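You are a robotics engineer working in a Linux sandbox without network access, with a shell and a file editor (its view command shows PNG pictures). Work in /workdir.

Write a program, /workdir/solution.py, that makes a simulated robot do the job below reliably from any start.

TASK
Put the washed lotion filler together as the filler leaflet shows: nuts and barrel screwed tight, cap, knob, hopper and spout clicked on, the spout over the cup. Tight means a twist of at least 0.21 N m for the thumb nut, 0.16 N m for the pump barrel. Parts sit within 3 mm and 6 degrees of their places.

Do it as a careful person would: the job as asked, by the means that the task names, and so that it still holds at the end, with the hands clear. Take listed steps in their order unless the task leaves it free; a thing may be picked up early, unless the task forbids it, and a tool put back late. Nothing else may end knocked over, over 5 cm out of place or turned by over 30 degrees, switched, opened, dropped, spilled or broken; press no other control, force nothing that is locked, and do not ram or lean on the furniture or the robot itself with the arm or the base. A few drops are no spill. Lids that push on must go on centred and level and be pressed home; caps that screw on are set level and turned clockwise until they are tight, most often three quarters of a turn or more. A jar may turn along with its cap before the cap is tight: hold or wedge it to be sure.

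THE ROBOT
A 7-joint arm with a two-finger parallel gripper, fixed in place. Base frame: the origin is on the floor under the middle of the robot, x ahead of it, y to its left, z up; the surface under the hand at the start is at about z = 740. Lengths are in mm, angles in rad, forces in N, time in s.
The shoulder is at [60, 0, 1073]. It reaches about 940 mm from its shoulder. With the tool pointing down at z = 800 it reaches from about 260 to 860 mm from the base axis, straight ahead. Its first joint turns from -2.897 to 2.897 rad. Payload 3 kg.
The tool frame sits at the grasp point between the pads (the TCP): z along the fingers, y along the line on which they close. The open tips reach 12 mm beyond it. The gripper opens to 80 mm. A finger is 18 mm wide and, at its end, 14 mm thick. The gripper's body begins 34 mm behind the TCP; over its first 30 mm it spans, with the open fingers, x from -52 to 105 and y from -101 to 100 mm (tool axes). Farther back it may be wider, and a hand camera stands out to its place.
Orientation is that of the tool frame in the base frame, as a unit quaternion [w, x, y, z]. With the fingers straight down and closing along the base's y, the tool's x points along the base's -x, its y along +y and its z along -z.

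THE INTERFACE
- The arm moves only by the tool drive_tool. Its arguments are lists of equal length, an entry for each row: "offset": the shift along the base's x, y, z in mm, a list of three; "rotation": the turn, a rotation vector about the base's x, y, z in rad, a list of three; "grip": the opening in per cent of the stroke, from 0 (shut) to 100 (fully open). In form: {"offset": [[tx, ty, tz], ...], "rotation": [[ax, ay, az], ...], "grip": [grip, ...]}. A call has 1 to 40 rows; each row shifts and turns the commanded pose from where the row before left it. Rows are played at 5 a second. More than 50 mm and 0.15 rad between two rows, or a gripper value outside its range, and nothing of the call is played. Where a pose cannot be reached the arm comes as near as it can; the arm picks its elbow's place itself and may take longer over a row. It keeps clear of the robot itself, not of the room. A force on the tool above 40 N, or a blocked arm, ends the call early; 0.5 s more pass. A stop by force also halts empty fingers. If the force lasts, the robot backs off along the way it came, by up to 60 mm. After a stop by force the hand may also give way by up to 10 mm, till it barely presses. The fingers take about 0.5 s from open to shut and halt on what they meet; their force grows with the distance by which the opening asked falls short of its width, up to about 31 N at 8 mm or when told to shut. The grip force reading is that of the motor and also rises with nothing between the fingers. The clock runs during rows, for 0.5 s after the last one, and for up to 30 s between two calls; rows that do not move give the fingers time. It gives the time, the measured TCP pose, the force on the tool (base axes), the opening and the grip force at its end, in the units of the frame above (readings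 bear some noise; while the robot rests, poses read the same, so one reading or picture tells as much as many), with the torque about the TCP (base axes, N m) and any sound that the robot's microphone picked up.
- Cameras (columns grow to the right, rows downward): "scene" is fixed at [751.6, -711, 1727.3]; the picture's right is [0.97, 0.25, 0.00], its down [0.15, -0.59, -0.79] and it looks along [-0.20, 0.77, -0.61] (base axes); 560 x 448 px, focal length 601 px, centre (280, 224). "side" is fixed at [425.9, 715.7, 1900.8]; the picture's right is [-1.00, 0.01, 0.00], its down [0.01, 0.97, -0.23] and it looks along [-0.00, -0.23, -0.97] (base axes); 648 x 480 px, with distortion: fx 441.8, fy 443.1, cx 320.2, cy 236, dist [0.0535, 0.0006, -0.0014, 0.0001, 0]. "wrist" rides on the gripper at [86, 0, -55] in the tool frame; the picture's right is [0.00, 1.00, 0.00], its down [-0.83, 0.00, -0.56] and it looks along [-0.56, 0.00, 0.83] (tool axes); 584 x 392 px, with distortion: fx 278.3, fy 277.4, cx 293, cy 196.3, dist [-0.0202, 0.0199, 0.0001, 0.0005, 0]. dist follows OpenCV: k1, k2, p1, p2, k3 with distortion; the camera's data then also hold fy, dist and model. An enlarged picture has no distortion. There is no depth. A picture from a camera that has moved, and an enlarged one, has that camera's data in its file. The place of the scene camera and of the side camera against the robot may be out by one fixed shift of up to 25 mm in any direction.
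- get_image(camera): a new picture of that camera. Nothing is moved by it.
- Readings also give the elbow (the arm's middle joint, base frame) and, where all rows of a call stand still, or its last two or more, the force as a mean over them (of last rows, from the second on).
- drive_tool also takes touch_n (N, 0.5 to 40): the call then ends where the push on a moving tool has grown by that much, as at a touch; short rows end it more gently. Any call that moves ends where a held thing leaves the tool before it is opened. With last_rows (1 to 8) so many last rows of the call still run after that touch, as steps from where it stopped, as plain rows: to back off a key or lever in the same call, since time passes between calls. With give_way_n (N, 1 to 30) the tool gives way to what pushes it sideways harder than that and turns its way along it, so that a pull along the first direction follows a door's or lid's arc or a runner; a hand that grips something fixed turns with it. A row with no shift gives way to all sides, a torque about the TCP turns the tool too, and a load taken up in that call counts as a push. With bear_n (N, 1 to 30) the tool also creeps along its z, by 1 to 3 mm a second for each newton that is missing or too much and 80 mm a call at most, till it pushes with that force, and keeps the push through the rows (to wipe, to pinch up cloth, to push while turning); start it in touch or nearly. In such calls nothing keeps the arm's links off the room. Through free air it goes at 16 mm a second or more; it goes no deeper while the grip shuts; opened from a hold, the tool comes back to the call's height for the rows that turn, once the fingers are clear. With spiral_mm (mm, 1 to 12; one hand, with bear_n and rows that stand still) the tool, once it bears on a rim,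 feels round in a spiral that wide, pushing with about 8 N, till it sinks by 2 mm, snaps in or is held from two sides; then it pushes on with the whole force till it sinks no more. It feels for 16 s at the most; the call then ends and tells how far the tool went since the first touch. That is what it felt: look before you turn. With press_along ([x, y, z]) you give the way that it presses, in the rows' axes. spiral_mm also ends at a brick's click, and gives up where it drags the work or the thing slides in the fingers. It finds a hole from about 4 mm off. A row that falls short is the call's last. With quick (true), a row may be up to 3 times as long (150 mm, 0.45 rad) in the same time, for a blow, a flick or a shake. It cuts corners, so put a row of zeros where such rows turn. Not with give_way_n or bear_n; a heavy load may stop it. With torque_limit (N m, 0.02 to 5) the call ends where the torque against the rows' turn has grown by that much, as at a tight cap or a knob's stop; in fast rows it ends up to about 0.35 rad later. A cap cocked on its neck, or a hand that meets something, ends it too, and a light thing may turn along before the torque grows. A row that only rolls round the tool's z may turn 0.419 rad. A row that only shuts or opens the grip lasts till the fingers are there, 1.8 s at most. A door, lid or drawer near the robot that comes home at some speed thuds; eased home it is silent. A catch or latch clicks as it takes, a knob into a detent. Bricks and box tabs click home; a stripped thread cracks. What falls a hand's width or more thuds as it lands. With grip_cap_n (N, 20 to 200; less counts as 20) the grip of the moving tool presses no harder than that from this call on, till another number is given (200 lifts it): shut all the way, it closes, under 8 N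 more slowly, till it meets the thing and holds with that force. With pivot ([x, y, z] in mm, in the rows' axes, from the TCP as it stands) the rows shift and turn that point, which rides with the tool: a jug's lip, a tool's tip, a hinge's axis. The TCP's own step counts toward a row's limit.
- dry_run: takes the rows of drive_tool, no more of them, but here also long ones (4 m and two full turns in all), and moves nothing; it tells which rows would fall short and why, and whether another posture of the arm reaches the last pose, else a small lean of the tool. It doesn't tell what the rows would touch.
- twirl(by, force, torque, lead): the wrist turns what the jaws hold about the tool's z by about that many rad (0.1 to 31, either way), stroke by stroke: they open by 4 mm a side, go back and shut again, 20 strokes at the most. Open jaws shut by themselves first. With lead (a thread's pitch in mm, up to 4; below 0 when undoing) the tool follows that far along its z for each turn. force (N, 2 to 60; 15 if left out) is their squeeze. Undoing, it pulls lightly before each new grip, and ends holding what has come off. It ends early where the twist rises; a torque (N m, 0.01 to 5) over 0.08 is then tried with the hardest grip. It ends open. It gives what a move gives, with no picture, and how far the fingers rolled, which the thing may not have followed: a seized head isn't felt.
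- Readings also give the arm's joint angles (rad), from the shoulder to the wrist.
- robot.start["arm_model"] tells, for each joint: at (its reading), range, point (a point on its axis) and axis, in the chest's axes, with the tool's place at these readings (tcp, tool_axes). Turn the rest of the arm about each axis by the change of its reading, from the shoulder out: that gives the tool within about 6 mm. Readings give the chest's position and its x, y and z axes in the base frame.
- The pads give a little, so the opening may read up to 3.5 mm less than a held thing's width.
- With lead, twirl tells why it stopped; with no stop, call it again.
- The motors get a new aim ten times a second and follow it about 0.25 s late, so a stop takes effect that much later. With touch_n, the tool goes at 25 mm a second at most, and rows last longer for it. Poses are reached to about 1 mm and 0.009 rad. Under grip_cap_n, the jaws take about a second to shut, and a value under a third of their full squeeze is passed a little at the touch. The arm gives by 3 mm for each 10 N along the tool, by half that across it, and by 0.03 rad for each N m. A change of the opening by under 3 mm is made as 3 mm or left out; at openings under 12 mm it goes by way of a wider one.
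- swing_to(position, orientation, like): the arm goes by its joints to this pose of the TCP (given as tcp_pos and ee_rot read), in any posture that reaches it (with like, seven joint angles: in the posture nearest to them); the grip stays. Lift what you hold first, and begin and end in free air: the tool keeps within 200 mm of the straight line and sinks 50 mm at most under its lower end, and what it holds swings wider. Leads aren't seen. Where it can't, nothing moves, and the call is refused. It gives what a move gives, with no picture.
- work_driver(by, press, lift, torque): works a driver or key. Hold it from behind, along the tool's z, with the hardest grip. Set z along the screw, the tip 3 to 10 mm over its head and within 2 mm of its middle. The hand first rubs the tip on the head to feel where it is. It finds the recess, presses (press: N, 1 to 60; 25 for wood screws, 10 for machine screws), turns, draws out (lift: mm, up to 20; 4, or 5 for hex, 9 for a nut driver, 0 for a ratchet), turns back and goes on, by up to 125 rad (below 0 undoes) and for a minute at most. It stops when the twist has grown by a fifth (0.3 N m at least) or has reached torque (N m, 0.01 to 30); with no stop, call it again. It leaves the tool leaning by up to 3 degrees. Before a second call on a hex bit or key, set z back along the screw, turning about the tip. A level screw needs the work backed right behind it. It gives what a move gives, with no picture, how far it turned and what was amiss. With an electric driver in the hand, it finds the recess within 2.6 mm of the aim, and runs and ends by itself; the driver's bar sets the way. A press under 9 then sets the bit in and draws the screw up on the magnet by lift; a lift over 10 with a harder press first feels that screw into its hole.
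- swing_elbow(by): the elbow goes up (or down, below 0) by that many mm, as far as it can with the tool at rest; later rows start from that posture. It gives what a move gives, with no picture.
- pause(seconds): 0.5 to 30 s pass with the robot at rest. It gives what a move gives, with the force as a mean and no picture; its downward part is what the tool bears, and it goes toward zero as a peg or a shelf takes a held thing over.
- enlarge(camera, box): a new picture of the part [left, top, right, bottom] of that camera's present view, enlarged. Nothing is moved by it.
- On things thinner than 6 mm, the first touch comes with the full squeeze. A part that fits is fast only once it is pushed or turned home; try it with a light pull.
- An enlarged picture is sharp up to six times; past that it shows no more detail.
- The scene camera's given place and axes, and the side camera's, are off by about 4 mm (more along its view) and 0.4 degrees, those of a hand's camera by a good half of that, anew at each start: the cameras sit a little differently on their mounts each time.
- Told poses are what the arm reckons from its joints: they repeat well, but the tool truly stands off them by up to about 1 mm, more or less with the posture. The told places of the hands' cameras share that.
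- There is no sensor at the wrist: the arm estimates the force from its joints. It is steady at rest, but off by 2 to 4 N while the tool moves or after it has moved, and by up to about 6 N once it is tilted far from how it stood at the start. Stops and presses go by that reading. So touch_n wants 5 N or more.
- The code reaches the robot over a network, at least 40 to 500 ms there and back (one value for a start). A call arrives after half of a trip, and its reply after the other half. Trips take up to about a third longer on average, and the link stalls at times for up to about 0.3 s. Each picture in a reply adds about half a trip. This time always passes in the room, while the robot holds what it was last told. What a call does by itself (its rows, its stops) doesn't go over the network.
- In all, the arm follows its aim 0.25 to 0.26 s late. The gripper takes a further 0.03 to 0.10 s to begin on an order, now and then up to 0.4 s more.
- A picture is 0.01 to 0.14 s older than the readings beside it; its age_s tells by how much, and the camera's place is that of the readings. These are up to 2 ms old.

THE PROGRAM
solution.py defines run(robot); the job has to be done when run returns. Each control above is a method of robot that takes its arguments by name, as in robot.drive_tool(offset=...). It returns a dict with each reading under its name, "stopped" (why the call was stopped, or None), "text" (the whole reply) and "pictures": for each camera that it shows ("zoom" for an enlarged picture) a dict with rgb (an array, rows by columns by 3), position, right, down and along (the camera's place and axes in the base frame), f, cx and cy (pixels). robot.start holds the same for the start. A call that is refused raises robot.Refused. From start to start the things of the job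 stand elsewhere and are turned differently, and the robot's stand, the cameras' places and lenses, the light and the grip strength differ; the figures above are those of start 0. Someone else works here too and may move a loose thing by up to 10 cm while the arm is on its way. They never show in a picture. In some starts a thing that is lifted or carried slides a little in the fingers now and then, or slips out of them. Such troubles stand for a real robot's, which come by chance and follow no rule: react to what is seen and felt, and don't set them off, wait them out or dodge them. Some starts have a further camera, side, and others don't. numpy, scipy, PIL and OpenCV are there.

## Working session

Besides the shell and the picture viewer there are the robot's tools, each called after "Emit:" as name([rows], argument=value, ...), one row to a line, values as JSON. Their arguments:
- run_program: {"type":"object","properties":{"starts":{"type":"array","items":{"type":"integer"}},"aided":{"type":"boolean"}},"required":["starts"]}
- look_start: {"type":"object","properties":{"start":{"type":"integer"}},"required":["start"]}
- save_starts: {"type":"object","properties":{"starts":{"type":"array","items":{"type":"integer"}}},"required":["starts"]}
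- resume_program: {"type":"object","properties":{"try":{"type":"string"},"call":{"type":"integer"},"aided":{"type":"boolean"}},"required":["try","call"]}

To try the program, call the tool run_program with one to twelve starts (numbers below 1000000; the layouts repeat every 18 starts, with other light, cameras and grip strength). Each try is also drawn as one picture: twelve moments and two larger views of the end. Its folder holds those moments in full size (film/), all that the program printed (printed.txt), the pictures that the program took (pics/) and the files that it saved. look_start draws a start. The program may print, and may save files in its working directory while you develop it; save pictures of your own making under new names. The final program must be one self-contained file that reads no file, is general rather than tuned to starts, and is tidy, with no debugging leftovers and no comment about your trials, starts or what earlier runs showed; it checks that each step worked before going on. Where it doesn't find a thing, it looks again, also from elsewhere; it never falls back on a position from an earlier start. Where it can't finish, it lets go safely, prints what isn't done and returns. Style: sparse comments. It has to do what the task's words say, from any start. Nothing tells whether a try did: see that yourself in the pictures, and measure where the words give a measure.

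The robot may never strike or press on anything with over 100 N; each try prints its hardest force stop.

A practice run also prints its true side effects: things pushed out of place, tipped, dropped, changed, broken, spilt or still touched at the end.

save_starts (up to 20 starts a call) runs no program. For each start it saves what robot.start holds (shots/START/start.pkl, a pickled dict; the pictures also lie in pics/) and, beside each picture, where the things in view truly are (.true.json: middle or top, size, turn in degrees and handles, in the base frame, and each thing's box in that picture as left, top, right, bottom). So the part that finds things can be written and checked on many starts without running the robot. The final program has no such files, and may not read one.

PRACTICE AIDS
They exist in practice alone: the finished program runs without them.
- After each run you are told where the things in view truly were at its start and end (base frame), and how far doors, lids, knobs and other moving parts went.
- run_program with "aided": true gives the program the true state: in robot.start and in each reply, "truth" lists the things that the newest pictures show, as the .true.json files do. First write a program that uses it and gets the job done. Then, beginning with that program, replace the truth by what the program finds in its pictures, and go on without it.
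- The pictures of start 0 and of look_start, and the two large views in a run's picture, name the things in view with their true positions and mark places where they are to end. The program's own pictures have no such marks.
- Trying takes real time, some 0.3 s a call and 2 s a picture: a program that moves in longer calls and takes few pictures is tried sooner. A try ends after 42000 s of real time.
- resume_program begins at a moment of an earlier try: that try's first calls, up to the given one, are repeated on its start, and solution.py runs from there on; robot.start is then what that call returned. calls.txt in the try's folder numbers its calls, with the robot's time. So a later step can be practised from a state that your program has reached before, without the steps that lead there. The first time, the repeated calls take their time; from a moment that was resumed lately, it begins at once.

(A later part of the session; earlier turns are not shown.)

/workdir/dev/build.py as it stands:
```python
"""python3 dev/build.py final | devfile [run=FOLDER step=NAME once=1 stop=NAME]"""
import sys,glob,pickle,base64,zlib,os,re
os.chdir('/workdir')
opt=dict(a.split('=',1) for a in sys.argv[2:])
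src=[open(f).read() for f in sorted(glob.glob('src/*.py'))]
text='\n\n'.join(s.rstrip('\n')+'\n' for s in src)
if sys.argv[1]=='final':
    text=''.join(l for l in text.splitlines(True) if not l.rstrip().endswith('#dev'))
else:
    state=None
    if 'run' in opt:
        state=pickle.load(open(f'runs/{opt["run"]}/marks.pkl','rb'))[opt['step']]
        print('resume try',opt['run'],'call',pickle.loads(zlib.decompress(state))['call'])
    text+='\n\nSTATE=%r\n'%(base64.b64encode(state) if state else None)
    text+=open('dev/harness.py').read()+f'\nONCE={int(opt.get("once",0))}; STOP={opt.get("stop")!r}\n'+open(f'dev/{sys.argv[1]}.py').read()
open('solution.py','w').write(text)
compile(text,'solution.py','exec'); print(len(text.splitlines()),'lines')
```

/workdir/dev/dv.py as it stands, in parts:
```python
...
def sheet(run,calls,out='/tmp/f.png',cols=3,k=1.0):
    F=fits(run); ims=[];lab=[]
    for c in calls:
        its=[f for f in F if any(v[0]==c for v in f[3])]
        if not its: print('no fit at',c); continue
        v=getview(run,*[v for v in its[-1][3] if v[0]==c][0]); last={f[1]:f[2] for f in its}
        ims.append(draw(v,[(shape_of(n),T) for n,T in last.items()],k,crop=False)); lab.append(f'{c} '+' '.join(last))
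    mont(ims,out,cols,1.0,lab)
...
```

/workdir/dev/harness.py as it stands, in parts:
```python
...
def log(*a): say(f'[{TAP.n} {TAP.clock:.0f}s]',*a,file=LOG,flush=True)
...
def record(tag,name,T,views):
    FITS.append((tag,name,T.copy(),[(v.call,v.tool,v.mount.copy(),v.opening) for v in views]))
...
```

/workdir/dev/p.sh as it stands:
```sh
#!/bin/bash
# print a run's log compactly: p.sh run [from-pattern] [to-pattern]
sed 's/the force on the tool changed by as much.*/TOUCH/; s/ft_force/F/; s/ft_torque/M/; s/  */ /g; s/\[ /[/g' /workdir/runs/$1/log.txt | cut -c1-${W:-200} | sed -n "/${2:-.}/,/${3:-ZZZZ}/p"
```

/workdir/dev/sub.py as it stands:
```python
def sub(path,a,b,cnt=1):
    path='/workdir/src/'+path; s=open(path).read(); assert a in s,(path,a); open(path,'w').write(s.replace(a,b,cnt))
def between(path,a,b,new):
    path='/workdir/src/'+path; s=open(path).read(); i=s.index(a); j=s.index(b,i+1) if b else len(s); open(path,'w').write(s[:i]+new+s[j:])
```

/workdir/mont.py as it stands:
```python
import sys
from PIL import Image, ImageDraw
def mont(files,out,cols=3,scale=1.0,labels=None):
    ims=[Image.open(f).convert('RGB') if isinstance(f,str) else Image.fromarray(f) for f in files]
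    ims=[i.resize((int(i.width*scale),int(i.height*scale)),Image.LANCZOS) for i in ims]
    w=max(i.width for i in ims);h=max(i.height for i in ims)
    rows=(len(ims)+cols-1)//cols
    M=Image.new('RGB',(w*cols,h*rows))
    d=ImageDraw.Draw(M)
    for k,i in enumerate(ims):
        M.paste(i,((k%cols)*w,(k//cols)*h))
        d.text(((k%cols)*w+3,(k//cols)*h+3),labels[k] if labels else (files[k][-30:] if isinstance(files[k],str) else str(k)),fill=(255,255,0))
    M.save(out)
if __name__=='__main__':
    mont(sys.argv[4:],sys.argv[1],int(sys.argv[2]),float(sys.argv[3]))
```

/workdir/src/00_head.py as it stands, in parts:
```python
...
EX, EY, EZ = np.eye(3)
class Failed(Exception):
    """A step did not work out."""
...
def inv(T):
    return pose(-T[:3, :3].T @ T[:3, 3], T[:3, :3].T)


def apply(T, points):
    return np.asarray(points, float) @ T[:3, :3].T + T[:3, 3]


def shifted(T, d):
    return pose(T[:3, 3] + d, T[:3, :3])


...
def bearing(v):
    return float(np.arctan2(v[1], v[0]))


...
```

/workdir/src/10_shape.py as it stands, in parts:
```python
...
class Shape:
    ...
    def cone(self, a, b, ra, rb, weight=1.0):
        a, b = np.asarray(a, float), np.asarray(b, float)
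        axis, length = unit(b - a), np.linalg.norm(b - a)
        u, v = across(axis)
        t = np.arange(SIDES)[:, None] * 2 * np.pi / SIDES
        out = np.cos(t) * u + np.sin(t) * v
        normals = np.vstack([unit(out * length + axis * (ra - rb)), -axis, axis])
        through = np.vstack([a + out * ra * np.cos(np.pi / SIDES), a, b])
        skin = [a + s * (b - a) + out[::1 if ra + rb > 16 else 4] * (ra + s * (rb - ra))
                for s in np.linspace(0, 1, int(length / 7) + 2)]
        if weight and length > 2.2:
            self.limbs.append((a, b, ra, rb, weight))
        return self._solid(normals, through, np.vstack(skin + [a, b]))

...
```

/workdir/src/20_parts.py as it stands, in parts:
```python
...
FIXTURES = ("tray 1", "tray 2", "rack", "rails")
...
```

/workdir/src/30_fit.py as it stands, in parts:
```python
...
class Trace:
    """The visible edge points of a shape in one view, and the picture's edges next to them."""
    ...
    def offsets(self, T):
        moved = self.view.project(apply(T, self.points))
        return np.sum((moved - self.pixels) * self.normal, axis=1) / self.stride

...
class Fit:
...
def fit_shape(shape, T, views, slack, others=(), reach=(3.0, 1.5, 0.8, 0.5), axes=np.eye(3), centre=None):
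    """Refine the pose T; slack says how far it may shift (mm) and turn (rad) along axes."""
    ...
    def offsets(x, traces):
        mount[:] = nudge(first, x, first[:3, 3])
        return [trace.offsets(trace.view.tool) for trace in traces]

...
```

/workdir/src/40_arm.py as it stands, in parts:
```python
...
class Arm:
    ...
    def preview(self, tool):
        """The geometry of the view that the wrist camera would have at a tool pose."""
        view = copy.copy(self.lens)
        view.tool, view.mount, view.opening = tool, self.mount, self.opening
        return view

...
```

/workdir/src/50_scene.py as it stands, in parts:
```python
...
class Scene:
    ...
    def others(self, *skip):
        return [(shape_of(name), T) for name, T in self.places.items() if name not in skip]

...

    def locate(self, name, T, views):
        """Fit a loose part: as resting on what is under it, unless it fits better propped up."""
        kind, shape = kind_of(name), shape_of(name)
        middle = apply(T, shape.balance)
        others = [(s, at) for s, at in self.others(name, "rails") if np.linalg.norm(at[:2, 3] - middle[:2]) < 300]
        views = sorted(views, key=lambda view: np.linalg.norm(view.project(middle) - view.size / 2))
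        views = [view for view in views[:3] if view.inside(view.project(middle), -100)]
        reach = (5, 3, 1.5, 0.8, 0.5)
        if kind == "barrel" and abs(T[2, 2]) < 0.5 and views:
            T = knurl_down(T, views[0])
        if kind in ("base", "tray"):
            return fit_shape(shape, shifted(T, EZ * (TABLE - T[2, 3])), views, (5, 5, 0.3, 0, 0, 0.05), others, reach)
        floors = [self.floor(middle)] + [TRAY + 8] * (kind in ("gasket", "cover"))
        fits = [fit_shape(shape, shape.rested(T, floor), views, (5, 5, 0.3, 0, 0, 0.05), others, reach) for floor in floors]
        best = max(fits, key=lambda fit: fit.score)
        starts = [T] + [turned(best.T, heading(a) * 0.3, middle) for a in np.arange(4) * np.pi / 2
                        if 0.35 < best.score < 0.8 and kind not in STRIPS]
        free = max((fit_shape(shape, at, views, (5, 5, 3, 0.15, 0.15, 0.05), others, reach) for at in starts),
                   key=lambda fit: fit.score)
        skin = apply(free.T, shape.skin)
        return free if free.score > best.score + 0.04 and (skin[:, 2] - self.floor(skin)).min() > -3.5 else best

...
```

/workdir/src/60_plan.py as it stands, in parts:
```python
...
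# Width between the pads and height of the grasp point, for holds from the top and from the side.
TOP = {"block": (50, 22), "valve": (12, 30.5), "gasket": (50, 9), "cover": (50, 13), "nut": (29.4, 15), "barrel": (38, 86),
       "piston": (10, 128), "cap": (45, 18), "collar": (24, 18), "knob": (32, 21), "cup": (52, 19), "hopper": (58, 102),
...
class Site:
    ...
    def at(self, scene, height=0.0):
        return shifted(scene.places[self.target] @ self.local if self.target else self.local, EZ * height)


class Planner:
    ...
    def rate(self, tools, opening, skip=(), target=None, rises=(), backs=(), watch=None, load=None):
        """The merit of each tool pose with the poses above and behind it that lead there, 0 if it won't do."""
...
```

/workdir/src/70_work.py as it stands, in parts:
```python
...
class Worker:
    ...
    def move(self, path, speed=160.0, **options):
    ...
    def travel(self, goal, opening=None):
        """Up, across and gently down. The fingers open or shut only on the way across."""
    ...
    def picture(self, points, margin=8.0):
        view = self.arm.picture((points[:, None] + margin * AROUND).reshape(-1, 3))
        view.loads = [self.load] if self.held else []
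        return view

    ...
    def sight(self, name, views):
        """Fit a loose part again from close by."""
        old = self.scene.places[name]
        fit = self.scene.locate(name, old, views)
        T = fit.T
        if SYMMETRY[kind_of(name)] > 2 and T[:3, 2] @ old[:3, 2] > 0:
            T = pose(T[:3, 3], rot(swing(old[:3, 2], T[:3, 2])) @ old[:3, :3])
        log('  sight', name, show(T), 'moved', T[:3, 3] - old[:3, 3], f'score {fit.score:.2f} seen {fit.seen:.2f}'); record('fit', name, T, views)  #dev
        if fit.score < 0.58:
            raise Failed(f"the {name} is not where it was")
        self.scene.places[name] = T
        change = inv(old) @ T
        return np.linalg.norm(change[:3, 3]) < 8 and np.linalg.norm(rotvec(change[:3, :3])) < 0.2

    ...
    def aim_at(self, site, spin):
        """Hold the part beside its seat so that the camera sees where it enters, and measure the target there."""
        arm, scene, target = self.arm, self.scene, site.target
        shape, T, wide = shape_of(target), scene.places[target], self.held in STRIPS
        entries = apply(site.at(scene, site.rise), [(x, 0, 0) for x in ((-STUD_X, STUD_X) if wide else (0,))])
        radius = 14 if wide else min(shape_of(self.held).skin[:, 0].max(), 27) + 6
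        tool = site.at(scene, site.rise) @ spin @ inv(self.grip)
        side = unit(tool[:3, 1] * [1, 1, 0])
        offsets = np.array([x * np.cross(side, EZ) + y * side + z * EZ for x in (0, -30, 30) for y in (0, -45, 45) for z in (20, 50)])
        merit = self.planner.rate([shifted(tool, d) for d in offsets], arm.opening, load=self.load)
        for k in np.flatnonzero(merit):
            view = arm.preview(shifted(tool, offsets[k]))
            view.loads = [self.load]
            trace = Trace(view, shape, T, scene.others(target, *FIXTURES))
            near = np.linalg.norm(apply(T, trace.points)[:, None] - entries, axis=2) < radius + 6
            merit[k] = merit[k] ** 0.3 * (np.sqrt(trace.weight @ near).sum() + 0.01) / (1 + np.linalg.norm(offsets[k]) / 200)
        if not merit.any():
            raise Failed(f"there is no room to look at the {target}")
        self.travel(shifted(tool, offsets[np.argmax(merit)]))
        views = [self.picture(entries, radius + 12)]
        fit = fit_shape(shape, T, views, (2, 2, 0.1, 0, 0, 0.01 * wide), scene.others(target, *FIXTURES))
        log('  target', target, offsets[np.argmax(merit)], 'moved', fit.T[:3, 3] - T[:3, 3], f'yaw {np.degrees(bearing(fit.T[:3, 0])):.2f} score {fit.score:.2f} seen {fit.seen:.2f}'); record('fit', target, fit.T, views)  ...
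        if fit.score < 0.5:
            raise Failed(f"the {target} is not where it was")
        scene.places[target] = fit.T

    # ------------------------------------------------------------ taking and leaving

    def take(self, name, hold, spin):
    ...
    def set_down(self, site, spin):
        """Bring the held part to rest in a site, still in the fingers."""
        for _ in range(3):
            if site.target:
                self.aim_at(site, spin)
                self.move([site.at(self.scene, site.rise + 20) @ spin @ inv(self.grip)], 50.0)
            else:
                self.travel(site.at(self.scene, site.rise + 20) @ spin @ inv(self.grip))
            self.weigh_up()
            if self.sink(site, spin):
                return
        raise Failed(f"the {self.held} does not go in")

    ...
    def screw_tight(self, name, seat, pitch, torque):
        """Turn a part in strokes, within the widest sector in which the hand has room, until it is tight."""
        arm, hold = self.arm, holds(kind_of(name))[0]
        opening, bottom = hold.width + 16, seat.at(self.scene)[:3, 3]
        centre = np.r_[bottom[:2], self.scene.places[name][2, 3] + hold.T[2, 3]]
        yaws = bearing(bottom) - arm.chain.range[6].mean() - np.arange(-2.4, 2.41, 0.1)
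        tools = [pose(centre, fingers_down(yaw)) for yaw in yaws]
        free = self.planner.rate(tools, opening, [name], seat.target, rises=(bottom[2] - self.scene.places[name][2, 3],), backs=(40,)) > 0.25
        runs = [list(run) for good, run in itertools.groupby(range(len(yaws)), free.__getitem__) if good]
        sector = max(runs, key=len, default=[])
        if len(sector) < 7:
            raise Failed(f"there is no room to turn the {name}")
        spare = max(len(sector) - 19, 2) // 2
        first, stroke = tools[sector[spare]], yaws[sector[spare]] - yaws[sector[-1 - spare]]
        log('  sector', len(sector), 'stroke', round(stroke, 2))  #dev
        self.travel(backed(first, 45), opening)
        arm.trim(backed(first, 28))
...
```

View /workdir/start0/pics/000_side.png

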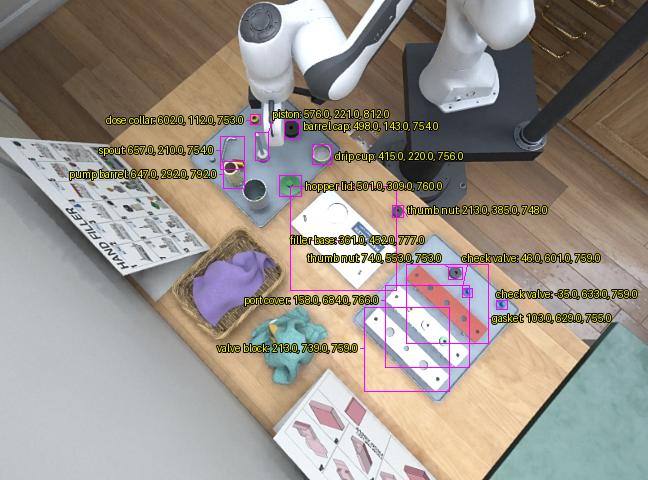

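Emit:
run_program(starts=[0], aided=true)

```text
start 0: the program ran to its end; ended at 694 s after 285 calls; force stops 1, the hardest at 40 N; side effects: fill cover is still touched; picture: runs/025_start0/film.png
truly, at the start (base frame, mm): filler base middle [361.0, 452.0, 777.0], turned -46.0 degrees; valve block middle [213.0, 739.0, 759.0], turned -45.0 degrees; check valve middle [-35.0, 633.0, 759.0], turned 179.0 degrees; check valve middle [46.0, 601.0, 759.0], turned 134.0 degrees; gasket middle [103.0, 629.0, 755.0], turned -45.0 degrees; port cover middle [158.0, 684.0, 766.0], turned -45.0 degrees; piston middle [576.0, 221.0, 812.0], turned -45.0 degrees; dose collar middle [602.0, 112.0, 753.0], turned -135.0 degrees; drip cup middle [415.0, 220.0, 756.0], turned -117.0 degrees; hopper lid middle [501.0, 309.0, 760.0], turned -5.0 degrees; thumb nut middle [74.0, 553.0, 753.0], turned -45.0 degrees; thumb nut middle [213.0, 385.0, 748.0], turned -146.0 degrees; pump barrel middle [647.0, 292.0, 792.0], turned -45.0 degrees; barrel cap middle [498.0, 143.0, 754.0], turned -45.0 degrees; plunger knob middle [534.0, 97.0, 758.0], turned 118.0 degrees; spout middle [657.0, 210.0, 754.0], turned 82.0 degrees
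truly, at the end (base frame, mm): filler base middle [361.0, 451.0, 777.0], turned -46.0 degrees; valve block middle [390.0, 479.0, 765.0], turned -46.0 degrees; check valve middle [429.0, 440.0, 777.0], turned 169.0 degrees; check valve middle [351.0, 518.0, 777.0], turned 125.0 degrees; gasket middle [389.0, 480.0, 781.0], turned -46.0 degrees; port cover middle [389.0, 479.0, 796.0], turned -46.0 degrees; piston middle [576.0, 221.0, 812.0], turned -45.0 degrees; dose collar middle [602.0, 112.0, 753.0], turned -135.0 degrees; drip cup middle [415.0, 220.0, 756.0], turned -117.0 degrees; hopper lid middle [501.0, 309.0, 760.0], turned -5.0 degrees; thumb nut middle [320.0, 551.0, 801.0], turned -57.0 degrees; thumb nut middle [459.0, 408.0, 809.0], turned 151.0 degrees; pump barrel middle [647.0, 292.0, 792.0], turned -45.0 degrees; barrel cap middle [498.0, 143.0, 754.0], turned -45.0 degrees; plunger knob middle [534.0, 97.0, 758.0], turned 118.0 degrees; spout middle [657.0, 210.0, 754.0], turned 82.0 degrees
[285] nut 2: the fingers met something beside the nut 2
[285] Stopped: the fingers met something beside the nut 2. Not done: nut 2, barrel, piston, cap, collar, knob, cup, spout, hopper, lid.
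end 285 calls 694 s, cpu 37
```

```bash
cd /workdir && W=260 dev/p.sh 025_start0
```

```text
[2 6s] travel [607.9 257.02 1100. ] top 1100 miss [0.8 0.37] dq 0.15
[8 11s] calibrated [-2.18 2.05 0.62] 0.98
[10 18s] travel [466.69 -466.69 1100. ] top 1100 miss [1.44 0.48] dq 0.53
[12 21s] travel [560.82 -347.97 1100. ] top 1100 miss [1.53 0.35] dq 0.42
[14 23s] travel [625.39 -210.91 1100. ] top 1101 miss [1.7 0.4] dq 0.29
[16 26s] travel [657.01 -62.74 1100. ] top 1101 miss [1.67 0.28] dq 0.16
[19 29s] travel [654.01 88.74 1100. ] top 1101 miss [1.17 0.65] dq 0.03
[21 31s] travel [616.54 235.54 1100. ] top 1100 miss [0.94 0.41] dq 0.11
[23 34s] travel [546.58 369.94 1100. ] top 1100 miss [1.84 0.48] dq 0.23
[25 36s] travel [447.82 484.83 1100. ] top 1100 miss [1.51 0.5 ] dq 0.35
[27 38s] travel [325.46 574.18 1100. ] top 1101 miss [0.92 0.31] dq 0.41
[29 41s] travel [185.94 633.27 1100. ] top 1101 miss [1.89 0.44] dq 0.52
[31 43s] travel [36.63 658.98 1100. ] top 1101 miss [1.59 0.46] dq 0.61
[33 46s] travel [-114.61 649.97 1100. ] top 1101 miss [1.86 0.5 ] dq 0.69
[34 46s] survey: stray 19 missing []
[34 46s] == mark block cpu 20
[36 68s] travel [-98.72 551.23 1080. ] top 1101 miss [1.78 0.61] dq 0.63
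[37 70s] plan block merit 0.92 seat (array([0., 0., 22.]), 0.0, 12)
[40 85s] travel [212.23 738.75 841.76] top 1080 miss [1.68 0.64] dq 0.03
[41 85s] sight block [211.74 739.98 743.47] z[-0.18 -0.04 100. ] yaw-45.1 moved [-0.49 1.23 -1.29] score 1.00 seen 0.81
[43 88s] sight block [211.69 740.09 743.39] z[-0.2 -0.12 100. ] yaw-45.1 moved [-0.05 0.11 -0.08] score 0.99 seen 0.81
[44 90s] trim [-0.62 0.29 -0. ] [0.52 -0.53 0.89]
[45 92s] trim [0.08 -0.21 -0. ] [1.07 -1.07 0.89]
[47 95s] gripped block 50.0 31.3 off [-0.69 -0.61 -2.39] [-0.12 -1.16 1.51]
[49 97s] in hand block [-0.02 0. 0.05] [-0.06 -0.54 -0.05] score 0.96 seen 0.42
[51 102s] travel [389.4 479.46 855.42] top 855 miss [2.08 0.47] dq 0.12
[52 102s] target base [0. 0. 20.] moved [0.11 0.48 -0. ] yaw -45.66 score 0.95 seen 0.15
[54 104s] in hand block [-0.03 0.02 -0.01] [0.02 -0.01 -0.02] score 0.97 seen 0.42
[55 105s] trim [0.18 0.79 0. ] [0.5 -0.51 -0.86]
[56 107s] trim [0.28 0.09 0. ] [1.25 -1.28 -0.08]
[57 109s] > drive_tool {'touch_n': 7} | F: [-0.5, -0.7, -1.6] opening: 50.0 stopped in row 8: TOUCH
[57 109s] sink gap 40.60 off [0.18 0.08] [-0.5 -0.7 -1.6]
[58 110s] > drive_tool {'touch_n': 12} | F: [-0.1, -1.6, -1.6] opening: 50.0 stopped in row 3: TOUCH
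[58 110s] sink gap 40.60 off [0.28 0.28] [-0.1 -1.6 -1.6]
[59 115s] > drive_tool {'bear_n': 9, 'spiral_mm': 3} | F: [0.2, -0.5, -3.8] mean force: [-0.11, -1.69, 2.18] opening: 50.0 the tool went since the first touch: [-1.4, -0.6, -22.3] stopped in row 3: it sank and bears again, or is held from two sides; the comman
[61 118s] > drive_tool {'touch_n': 12} | F: [0.3, -1.4, -2.8] opening: 50.0 stopped in row 5: TOUCH
[61 118s] sink gap 4.99 off [-2.09 1.32] [0.3 -1.4 -2.8]
[66 127s] travel [389.48 479.99 855.41] top 875 miss [1.54 0.28] dq 0.01
[67 127s] target base [0. 0. 20.] moved [-0.04 0.18 0. ] yaw -45.69 score 0.95 seen 0.16
[69 129s] in hand block [-0.11 -0. 0.19] [0.01 6.58 0.08] score 0.97 seen 0.47
[70 130s] trim [-0.15 -0.26 0. ] [0.72 -0.74 0.05]
[71 133s] > drive_tool {'touch_n': 7} | F: [0.0, -0.1, -0.4] opening: 50.0 stopped in row 9: TOUCH
[71 133s] sink gap 34.59 off [-0.6 0.7] [0. -0.1 -0.4]
[72 134s] > drive_tool {'touch_n': 12} | F: [-1.5, 0.1, -3.6] opening: 50.0 stopped in row 3: TOUCH
[72 134s] sink gap 33.89 off [-0.82 0.47] [-1.5 0.1 -3.6]
[73 139s] > drive_tool {'bear_n': 9, 'spiral_mm': 3} | F: [-0.1, -1.3, -1.7] mean force: [0.18, -1.91, 1.24] opening: 50.0 the tool went since the first touch: [-1.1, -1.2, -28.4] stopped in row 3: it sank and bears again, or is held from two sides; the comman
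[74 141s] sink gap 1.10 off [-0.38 -0.19] [-1.5 -4.1 4.2]
[78 147s] confirm block [0.26 -0.72 -0.97] [0.16 -0.12 -0.11] score 0.98 seen 0.75
[78 147s] truth block [390.0, 479.0, 765.0] [751.0, 779.0] yaw -46.0 tilt 0 
[78 147s] == mark valve 1 cpu 22
[78 147s] plan valve 1 merit 0.36 seat (array([0. , 0. , 30.5]), 0.0, 12)
[81 159s] travel [45.37 601.03 850.45] top 905 miss [0.64 1.07] dq 0.1
[82 159s] sight valve 1 [45.42 601.81 744.87] z[0. 0. 100.] yaw-96.6 moved [0.05 0.78 -0.08] score 0.94 seen 1.00
[84 162s] sight valve 1 [45.27 601.77 744.7 ] z[0. 0. 100.] yaw-96.6 moved [-0.15 -0.04 -0.17] score 0.88 seen 1.00
[85 164s] trim [0.71 -1.16 0. ] [-7.37 3.71 0. ]
[86 166s] trim [-0.29 -0.06 0. ] [-1.1 -4.34 0. ]
[88 170s] gripped valve 1 10.8 31.2 off [0.35 0.05 -0.7 ] [0.21 -1.08 0.81]
[90 172s] in hand valve 1 [-0.12 0.04 0.31] [-0.13 0.14 0. ] score 0.91 seen 0.59
[93 180s] travel [395.22 519.02 828.86] top 869 miss [0.9 0.3] dq 0.02
[94 180s] target block [45. -0.55 20. ] moved [1.45 -0.46 -0.02] yaw -45.69 score 0.93 seen 0.25
[96 182s] in hand valve 1 [-0.26 -0.02 0.19] [-0.11 0.33 0. ] score 0.88 seen 0.59
[97 184s] trim [0.29 -0.42 0. ] [0.41 -1.02 0. ]
[99 187s] sink gap -0.78 off [-0.53 0.11] [0.2 -2. 4.8]
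[103 193s] confirm valve 1 [0.02 -0.26 -0.36] [0.07 -0.01 -0. ] score 0.92 seen 0.35
[103 193s] truth valve [-35.0, 633.0, 759.0] [745.0, 774.0] yaw 179.0 tilt 0 
[103 193s] truth valve [352.0, 517.0, 777.0] [763.0, 792.0] yaw 125.0 tilt 0 
[103 193s] == mark valve 2 cpu 26
[103 193s] plan valve 2 merit 0.36 seat (array([0. , 0. , 30.5]), 0.0, 12)
[106 204s] travel [-36.1 632.93 850.48] top 905 miss [1.46 0.76] dq 0.15
[107 204s] sight valve 2 [-35.89 633.68 744.9 ] z[0. 0. 100.] yaw-50.1 moved [0.21 0.75 -0.08] score 0.92 seen 1.00
[109 208s] sight valve 2 [-35.88 633.78 744.59] z[0. 0. 100.] yaw-50.1 moved [0.01 0.1 -0.3 ] score 0.91 seen 1.00
[110 209s] trim [0.55 -0.7 0. ] [-4.35 1.04 -0. ]
[111 211s] trim [0.65 -0.6 0. ] [2.57 3.06 0. ]
[112 212s] trim [0.85 -0.4 0. ] [-3.62 -7.42 -0. ]
[114 216s] gripped valve 2 10.8 31.0 off [0.7 -0.53 -1.1 ] [-0.04 -0.71 0.7 ]
[116 218s] in hand valve 2 [-0.52 0.04 0.29] [-0.14 0.3 0. ] score 0.89 seen 0.59
[119 227s] travel [428.87 470.33 828.43] top 868 miss [1.41 0.86] dq 0.03
[120 227s] target block [0.36 30. 20. ] moved [-0.39 -0.19 -0.02] yaw -45.69 score 0.81 seen 0.19
[122 229s] in hand valve 2 [-0.16 -0.03 0.1 ] [-0.11 0.46 0. ] score 0.87 seen 0.59
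[123 231s] trim [0.27 -0.36 0. ] [3.35 4.55 0. ]
[124 233s] trim [-0.13 -0.36 0. ] [-0.93 -2.5 0. ]
[126 236s] sink gap -0.79 off [0.19 0.73] [-1.5 -1.4 5. ]
[128 239s] > drive_tool {} | F: [-0.2, -0.6, 0.8] mean force: [-1.14, -1.46, 2.53] opening: 23.9 stopped in row 4: the force on the tool passed its limit at 40 N (the readings are from after the stop); the commanded pose is now the measured one
[130 242s] confirm valve 2 [0.49 0.37 -0.15] [-0.11 0.1 0. ] score 0.93 seen 0.35
[130 242s] truth valve [429.0, 439.0, 777.0] [763.0, 792.0] yaw 169.0 tilt 0 
[130 242s] truth valve [352.0, 517.0, 777.0] [763.0, 792.0] yaw 125.0 tilt 0 
[130 242s] == mark gasket cpu 30
[130 242s] plan gasket merit 0.91 seat (array([0., 0., 9.]), 0.0, 12)
[133 251s] travel [101.71 629.08 836.71] top 905 miss [0.54 0.56] dq 0.24
[134 251s] sight gasket [100.72 629.99 751.67] z[-0.08 0.26 100. ] yaw-45.1 moved [-0.99 0.91 -1.04] score 1.00 seen 0.81
[136 254s] sight gasket [100.85 629.92 751.76] z[-0.16 0.04 100. ] yaw-45.1 moved [0.13 -0.06 0.09] score 0.98 seen 0.81
[137 256s] trim [0.09 -0.12 0. ] [-2.34 2.35 1.44]
[139 259s] gripped gasket 49.6 31.4 off [0.54 0.21 -0.21] [-0.61 -0.92 0.8 ]
[141 262s] in hand gasket [0.15 -0.03 -0.16] [-0.17 -0.43 -0.11] score 0.95 seen 0.57
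[143 267s] travel [377.13 428.25 844.39] top 844 miss [1.36 0.21] dq 0.17
[144 267s] target base [-11.31 -52.89 20. ] moved [-1.06 0. -0. ] yaw -45.73 score 0.76 seen 0.21
[146 269s] in hand gasket [-0.01 0. 0.01] [-0.06 0. -0. ] score 0.98 seen 0.57
[147 271s] trim [0.29 -0.83 0. ] [-1.65 1.7 0.02]
[148 273s] trim [0.79 0.07 0. ] [-1.11 1.14 0.02]
[149 274s] trim [-0.11 -0.23 0. ] [-0.02 0.02 0.02]
[150 276s] sink gap -0.30 off [-0.08 0.92] [-0.3 -0.8 1.1]
[154 282s] confirm gasket [-0.11 0.5 -0.76] [0.02 0.12 -0.02] score 0.98 seen 0.60
[154 282s] truth gasket [390.0, 480.0, 781.0] [779.0, 783.0] yaw -46.0 tilt 0 
[154 282s] == mark cover cpu 31
[154 282s] plan cover merit 0.93 seat (array([0., 0., 13.]), 0.0, 12)
[157 290s] travel [157. 683.95 840.75] top 905 miss [0.4 0.56] dq 0.24
[158 290s] sight cover [156.2 684.98 751.33] z[-0.06 0.1 100. ] yaw-45.1 moved [-0.8 1.03 -1.42] score 0.94 seen 0.86
[160 294s] sight cover [156.32 685.01 751.32] z[-0.07 0.07 100. ] yaw-45.1 moved [0.11 0.03 -0.01] score 0.91 seen 0.86
[161 296s] trim [-0.5 0.08 -0. ] [1.27 -1.28 -2.99]
[163 300s] gripped cover 50.0 31.4 off [-0.03 0.22 -0.21] [0.63 -0.36 1. ]
[165 302s] in hand cover [0.07 -0.03 0.05] [-0.07 -0.12 0.23] score 0.89 seen 0.57
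[167 307s] travel [376.69 427.74 848.7 ] top 849 miss [0.83 0.68] dq 0.19
[168 307s] target base [-11.16 -52.92 20. ] moved [-0.19 -0.23 -0. ] yaw -45.90 score 0.79 seen 0.17
[170 310s] in hand cover [0.01 -0.01 0.04] [-0.01 0.02 0.02] score 0.89 seen 0.57
[171 311s] trim [0.23 0.14 0. ] [3.33 -3.42 -1.98]
[172 313s] trim [0.63 0.14 0. ] [0.76 -0.78 -1.98]
[173 314s] trim [0.33 0.34 0. ] [1.31 -1.34 0.64]
[175 318s] sink gap -1.09 off [0.31 0.26] [-0.7 -2. 2.7]
[179 324s] confirm cover [0.23 0.23 -1.45] [-0. -0.17 -0.03] score 0.81 seen 0.82
[179 324s] truth cover [390.0, 479.0, 796.0] [783.0, 809.0] yaw -46.0 tilt 0 
[179 324s] == mark nut 1 cpu 33
[179 324s] plan nut 1 merit 0.99 seat (array([0., 0., 15.]), 0.0, 12.0)
[182 333s] travel [73.34 552.89 834.93] top 905 miss [0.43 0.32] dq 0.25
[183 333s] sight nut 1 [73.72 553.2 744.95] z[0. 0. 100.] yaw86.8 moved [0.39 0.32 0.02] score 0.89 seen 1.00
[185 336s] sight nut 1 [73.58 553.27 744.71] z[0. 0. 100.] yaw86.8 moved [-0.14 0.06 -0.24] score 0.88 seen 1.00
[186 338s] trim [0.04 -0.12 0. ] [0.08 2.83 0. ]
[188 342s] gripped nut 1 28.7 30.4 off [0.12 -0.05 -0.36] [-0.02 -0.75 1.14]
[190 344s] in hand nut 1 [-0.55 -0.04 0.6 ] [-0.1 0.58 0. ] score 0.92 seen 0.76
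[192 348s] travel [273.63 582.41 880.4 ] top 880 miss [0.54 0.98] dq 0.19
[193 348s] target base [-44.52 30.71 50. ] moved [1.1 -0.07 0. ] yaw -45.90 score 0.81 seen 0.07
[195 351s] in hand nut 1 [-0.27 0. 0.18] [-0.09 -0.26 0. ] score 0.92 seen 0.76
[196 353s] trim [-0.18 -0.32 0. ] [-1.05 -0.52 0. ]
[198 356s] > drive_tool {'touch_n': 7} | F: [0.4, -1.6, 1.7] opening: 28.7 stopped in row 5: TOUCH
[198 356s] sink gap -0.49 off [0.47 0.24] [0.4 -1.6 1.7]
[202 362s] confirm nut 1 [0.31 -0.08 -0.31] [-0.08 0.01 0. ] score 0.90 seen 1.00
[202 362s] truth nut [320.0, 551.0, 809.0] [800.0, 817.0] yaw -44.0 tilt 0 
[202 362s] truth nut [213.0, 385.0, 748.0] [740.0, 757.0] yaw -146.0 tilt 0 
[202 362s] sector 21 stroke 1.8
[204 368s] travel [319.3 552.07 860.36] top 890 miss [0.75 0.86] dq 0.45
[205 370s] trim [-0.39 -0.39 0. ] [-0.18 4. 0. ]
[207 379s] twirl rolled 1.8 dq7 1.66 [-0.11 -0.01 -0.67] 2
[209 391s] twirl rolled 3.6 dq7 1.63 [-0.21 -0.11 -0.77] 2
[211 402s] twirl rolled 5.4 dq7 1.62 [-0.61 -1.01 -0.47] 2
[213 414s] twirl rolled 7.2 dq7 1.60 [0.19 0.29 -1.07] 2
[215 425s] twirl rolled 9.0 dq7 1.59 [-0.01 -0.01 -1.47] 2
[217 436s] twirl rolled 10.8 dq7 1.59 [-0.21 -0.41 -1.67] 2
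[219 448s] twirl rolled 12.6 dq7 1.59 [-0.11 -0.01 -1.77] 2
[221 459s] twirl rolled 14.4 dq7 1.59 [-0.21 -0.61 -3.77] 2
[223 471s] twirl rolled 16.2 dq7 1.60 [-0.21 -0.51 -2.17] 2
[225 482s] twirl rolled 18.0 dq7 1.60 [0.09 -0.21 -4.57] 2
[227 494s] twirl rolled 19.8 dq7 1.59 [-0.21 0.29 -3.37] 2
[229 506s] twirl rolled 21.6 dq7 1.59 [-0.31 -0.01 -3.67] 2
[231 517s] twirl rolled 23.4 dq7 1.60 [-0.41 -0.21 -3.77] 2
[233 528s] twirl rolled 25.2 dq7 1.59 [-0.01 -0.01 -5.27] 2
[235 540s] twirl rolled 27.0 dq7 1.60 [-0.31 -0.01 -5.87] 2
[237 551s] twirl rolled 28.8 dq7 1.60 [-0.31 -0.81 -6.27] 2
[239 563s] twirl rolled 30.6 dq7 1.59 [-0.31 0.09 -6.17] 2
[241 574s] twirl rolled 32.4 dq7 1.60 [-0.21 0.19 -6.37] 2
[243 586s] twirl rolled 34.2 dq7 1.60 [-0.31 -0.11 -6.27] 2
[245 597s] twirl rolled 36.0 dq7 1.60 [-0.31 -0.11 -6.67] 2
[247 609s] twirl rolled 37.8 dq7 1.60 [-0.11 -0.81 -7.27] 2
[249 625s] > twirl {'by': np.float64(1.8000000000000014), 'force': 15, 'torque': 0.3, 'lead': 1.25} | F: [0.8, -0.9, 0.1] mean force: [0.69, -1.09, -0.02] opening: 45.8 fingers rolled: 0.192 strokes: 2 stopped: the twist at the wrist rose to the torque asked f
[249 625s] twirl rolled 38.0 dq7 0.25 [-0.21 -0.21 -7.07] 2
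[251 627s] confirm nut 1 [0.2 -0.86 0.67] [0.31 -0.22 0. ] score 0.87 seen 0.74
[251 627s] truth nut [320.0, 551.0, 801.0] [793.0, 810.0] yaw -57.0 tilt 0 
[251 627s] truth nut [213.0, 385.0, 748.0] [740.0, 757.0] yaw -146.0 tilt 0 
[251 627s] == mark nut 2 cpu 35
[253 634s] travel [279.99 484.98 1080. ] top 1080 miss [0.46 0.48] dq 0.84
[254 636s] plan nut 2 merit 0.99 seat (array([0., 0., 15.]), 0.0, 12.0)
[257 650s] travel [212.63 386.11 829.97] top 1080 miss [0.73 0.44] dq 0.08
[258 650s] sight nut 2 [212.61 385.59 740. ] z[0. 0. 100.] yaw-150.0 moved [-0.03 -0.52 0.03] score 0.89 seen 1.00
[260 654s] sight nut 2 [212.56 385.62 739.89] z[0. 0. 100.] yaw-150.0 moved [-0.05 0.04 -0.11] score 0.89 seen 1.00
[261 656s] trim [0.72 0.01 0. ] [3.17 2.43 0. ]
[262 657s] trim [0.02 -0.09 -0. ] [3.17 2.43 0. ]
[264 661s] gripped nut 2 28.9 30.7 off [0.28 0.32 -0.15] [-0.22 -0.48 0.45]
[266 663s] in hand nut 2 [-0.34 -0.05 0.35] [-0.16 0.23 0. ] score 0.92 seen 0.76
[268 668s] travel [476.54 459.42 880.35] top 880 miss [0.47 0.59] dq 0.16
[269 668s] target base [18.14 50.95 50. ] moved [0.91 -0.27 0. ] yaw -45.90 score 0.93 seen 0.06
[271 671s] in hand nut 2 [-0.27 -0. 0.21] [0.01 -0.63 0. ] score 0.92 seen 0.76
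[272 673s] trim [-0.26 -0.24 0. ] [3.48 4.25 0. ]
[273 674s] trim [-0.06 -0.24 0. ] [4.7 -5.68 0. ]
[274 676s] trim [-0.36 -0.14 0. ] [-6.45 3.02 0. ]
[276 678s] > drive_tool {'touch_n': 7} | F: [0.4, -1.7, 1.9] opening: 28.7 stopped in row 5: TOUCH
[276 678s] sink gap -0.76 off [0.31 -0.19] [0.4 -1.7 1.9]
[280 684s] confirm nut 2 [0.6 -0.49 0.37] [0.03 0.16 -0. ] score 0.87 seen 1.00
[280 684s] truth nut [320.0, 551.0, 801.0] [793.0, 810.0] yaw -57.0 tilt 0 
[280 684s] truth nut [459.0, 408.0, 809.0] [800.0, 817.0] yaw 151.0 tilt 0 
[280 684s] sector 17 stroke 1.4
[282 689s] travel [459.38 408.17 860.36] top 890 miss [0.56 0.62] dq 0.09
[283 690s] trim [-0.01 0.35 0. ] [5.72 1.81 0. ]
[284 692s] trim [0.19 -0.15 0. ] [-2.51 1.3 0. ]
[285 694s] > drive_tool {'touch_n': 10} | F: [-0.2, -1.3, 3.0] opening: 45.6 stopped in row 6: TOUCH
[285 694s] !! nut 2: the fingers met something beside the nut 2
[285 694s] !! Stopped: the fingers met something beside the nut 2. Not done: nut 2, barrel, piston, cap, collar, knob, cup, spout, hopper, lid.
```

```bash
cd /workdir && python3 -c "
exec(open('dev/dv.py').read())
sheet('025_start0',[52,54,67,69,78,94],cols=2,k=1.3)
"; sed -n 55,75p runs/025_start0/calls.txt | cut -c1-250; ls runs; grep -n "block" -A12 dev/x1.py | head -60
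```

```text
55 105.4 s drive_tool
56 106.9 s drive_tool
57 109.1 s drive_tool
58 110.3 s drive_tool
59 114.9 s drive_tool
60 116.2 s drive_tool
61 118.0 s drive_tool
62 119.4 s drive_tool
63 122.5 s drive_tool
64 123.9 s drive_tool
65 125.2 s drive_tool
66 127.2 s drive_tool
67 127.5 s enlarge
68 128.7 s drive_tool
69 128.9 s enlarge
70 130.5 s drive_tool
71 132.9 s drive_tool
72 134.2 s drive_tool
73 139.3 s drive_tool
74 140.8 s drive_tool
75 142.3 s drive_tool
001_start0
003_start1
004_start0
005_start0
006_start0
006_start12
006_start5
007_start0
008_start0
009_start0
010_start0
011_start0
012_start0
013_start0
014_start0
015_start0
016_start0
017_start0
018_start0
019_start0
020_start0
021_start0
022_start19
022_start27
023_start18
023_start20
023_start21
023_start23
023_start24
023_start26
023_start30
023_start31
023_start33
023_start35
024_start31
024_start35
025_start0
50:    def block():
51-        B=P['base']
52-        w.travel(pose(B[:3,3]-heading(bearing(B[:3,3]))*20+EZ*150,fingers_down(bearing(B[:3,3])))); v=[w.picture('base')]
53-        w.refit('base',v,(5,5,0,0,0,.05))
54:        pick(w,'block',(0,-.2),8); drop(w,put(w,on('base',0,ROW_Y,PLATE),65,'base',(0,np.pi),side=(0,45,0)))
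55-    def valve(k):
56:        pick(w,f'valve {k}'); drop(w,put(w,on('block',PORT_X*(2*k-3),0,12),16,'block'),40)
57-    def gasket():
58:        pick(w,'gasket',(0,-.2),8); drop(w,put(w,on('block',0,0,28),37,'block',(0,np.pi),side=(0,45,0)))
59-    def cover():
60-        pick(w,'cover',(0,-.2),8); drop(w,put(w,on('gasket',0,0,4.1),33,'gasket',(0,),side=(0,45,0)))
61-    def nut():
62-        pick(w,'nut 1'); put(w,on('cover',STUD_X,0,10.4),22,'cover',over=-10)
63:    steps=dict(block=block,valve1=lambda:valve(1),valve2=lambda:valve(2),gasket=gasket,cover=cover,nut=nut)
64-    names=list(steps)
65-    try:
66-        for n in names[names.index(STATE['step']) if STATE else 0:]:
67-            mark(w,n); steps[n]()
68-        mark(w,'end')
69-    finally: dump()
70-MOUNT=b'\x80\x04\x95\xa5\x00\x00\x00\x00\x00\x00\x00]\x94(]\x94(G?@\x17M\x16\'O\x96G\xbf\xeao\x95\x04\x98J\x01G\xbf\xe2\x08!\xf3\r\x95\x93G@U\x9a\x12U\xa1\x96\xb3e]\x94(G?\xef\xff\xff\x9fo\x10\x81G?+\xbc\xb9\x16\xa3\xaa\x01G?Bc\xc1\x9aj\'\xc9G\xc0\x03E\xf4<Z9Ce]\x94(G\xbf6\x91\xbf\x94\'\xeb\x13G\xbf\xe2\x08"P\x97\xd0\xffG?\xeao\x94\xec\x9c\x0b\x02G\xc0Lf !+\x02fe]\x94(G\x00\x00\x00\x00\x00\x00\x00\x00G\x00\x00\x00\x00\x00\x00\x00\x00G\x00\x00\x00\x00\x00\x00\x00\x00G?\xf0\x00\x00\x00\x00\x00\x00ee.'
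```

View /tmp/f.png

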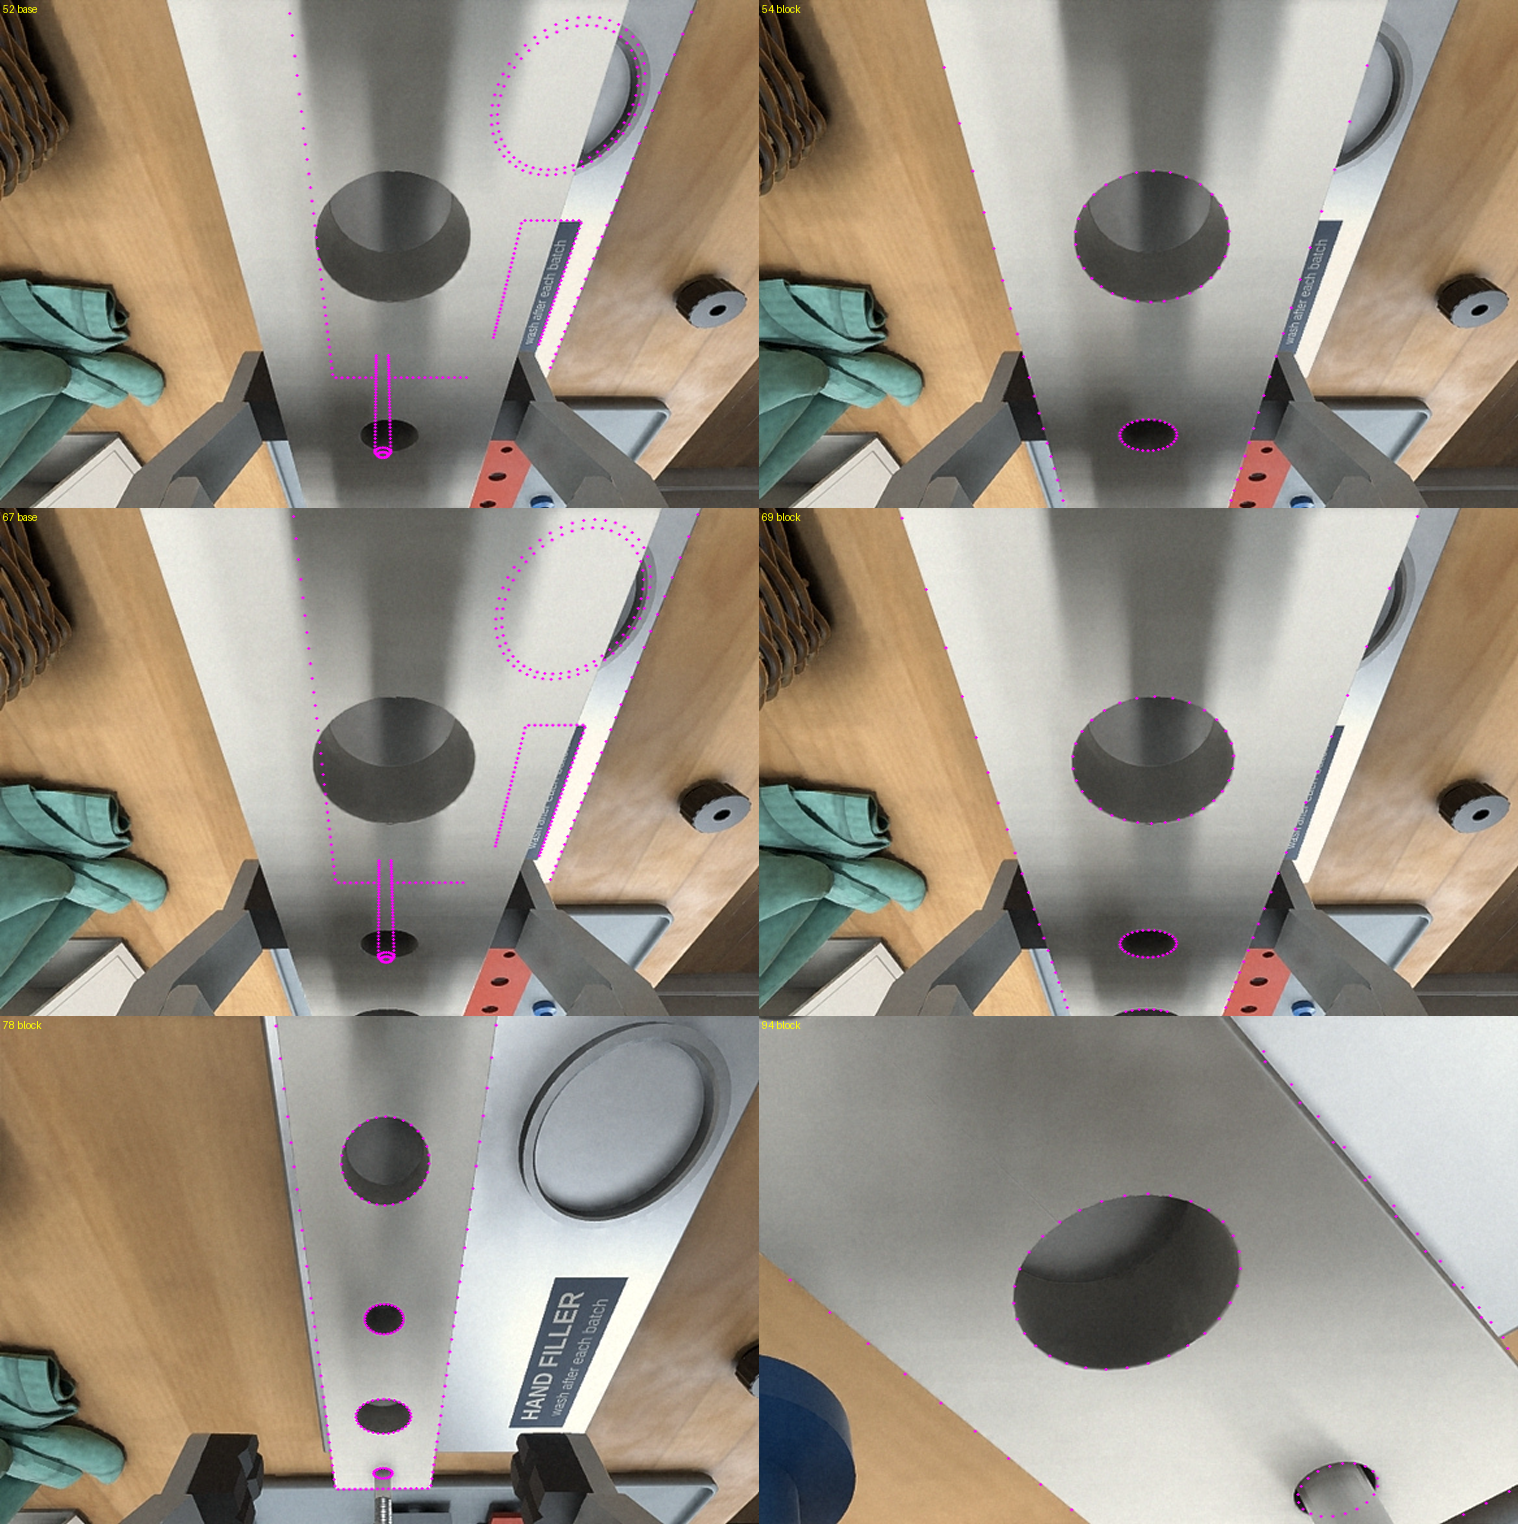

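```bash
cd /workdir && cat > /tmp/e.py <<'EOF'
exec(open('/workdir/dev/sub.py').read())
sub('10_shape.py',"out[::1 if ra + rb > 16 else 4]","out[::1 if ra + rb > 13 else 2]")
sub('60_plan.py','"valve": (12, 30.5)','"valve": (12, 32.5)')
sub('50_scene.py',"def locate(self, name, T, views):","def locate(self, name, T, views, sag=0.3):")
sub('50_scene.py',"views, (5, 5, 0.3, 0, 0, 0.05), others, reach) for floor in floors]","views, (5, 5, sag, 0, 0, 0.05), others, reach) for floor in floors]")
sub('70_work.py',"fit = self.scene.locate(name, old, views)\n        T = fit.T","fit = self.scene.locate(name, old, views, sag=1.5)\n        T = fit.T")
between('70_work.py',"        offsets = np.array([x * np.cross(side, EZ)","        if fit.score < 0.5:\n            raise Failed(f\"the {target}",'''        offsets = np.array([x * np.cross(side, EZ) + y * side + z * EZ
                            for x in (0, -30, 30) for y in (0, -40, 40, -70, 70) for z in (20, 50)])
        merit = self.planner.rate([shifted(tool, d) for d in offsets], arm.opening, load=self.load)
        for k in np.flatnonzero(merit):
            view = arm.preview(shifted(tool, offsets[k]))
            view.loads = [self.load]
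            trace = Trace(view, shape, T, scene.others(target, *FIXTURES))
            near = np.linalg.norm(apply(T, trace.points)[:, None] - entries, axis=2) < radius + 6
            merit[k] = merit[k] ** 0.3 * (np.sqrt(trace.weight @ near).sum() + 0.01) / (1 + np.linalg.norm(offsets[k]) / 300)
        if not merit.any():
            raise Failed(f"there is no room to look at the {target}")
        first = offsets[np.argmax(merit)]
        second = offsets[np.argmax(merit * np.minimum(np.linalg.norm(offsets - first, axis=1), 90))]
        views = []
        for offset in (first, second):
            self.travel(shifted(tool, offset))
            views.append(self.picture(entries, radius + 12))
        fit = fit_shape(shape, T, views, (2, 2, 1, 0, 0, 0.01 * wide), scene.others(target, *FIXTURES))
        log('  target', target, first.round(), second.round(), 'moved', fit.T[:3, 3] - T[:3, 3], f'yaw {np.degrees(bearing(fit.T[:3, 0])):.2f} score {fit.score:.2f} seen {fit.seen:.2f}'); record('fit', target, fit.T, views)  #dev
''')
sub('70_work.py',"""                self.move([site.at(self.scene, site.rise + 20) @ spin @ inv(self.grip)], 50.0)
            else:
                self.travel(site""","""            self.travel(site""")
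sub('70_work.py',"""        free = self.planner.rate(tools, opening, [name], seat.target, rises=(bottom[2] - self.scene.places[name][2, 3],), backs=(40,)) > 0.25
""","""        free = self.planner.rate(tools, opening + 4, [name], seat.target, rises=(bottom[2] - self.scene.places[name][2, 3],), backs=(40,)) > 0.25
""")
EOF
python3 /tmp/e.py && python3 dev/build.py job once=1 run=025_start0 step=block
```

```text
resume try 025_start0 call 34
1863 lines
```

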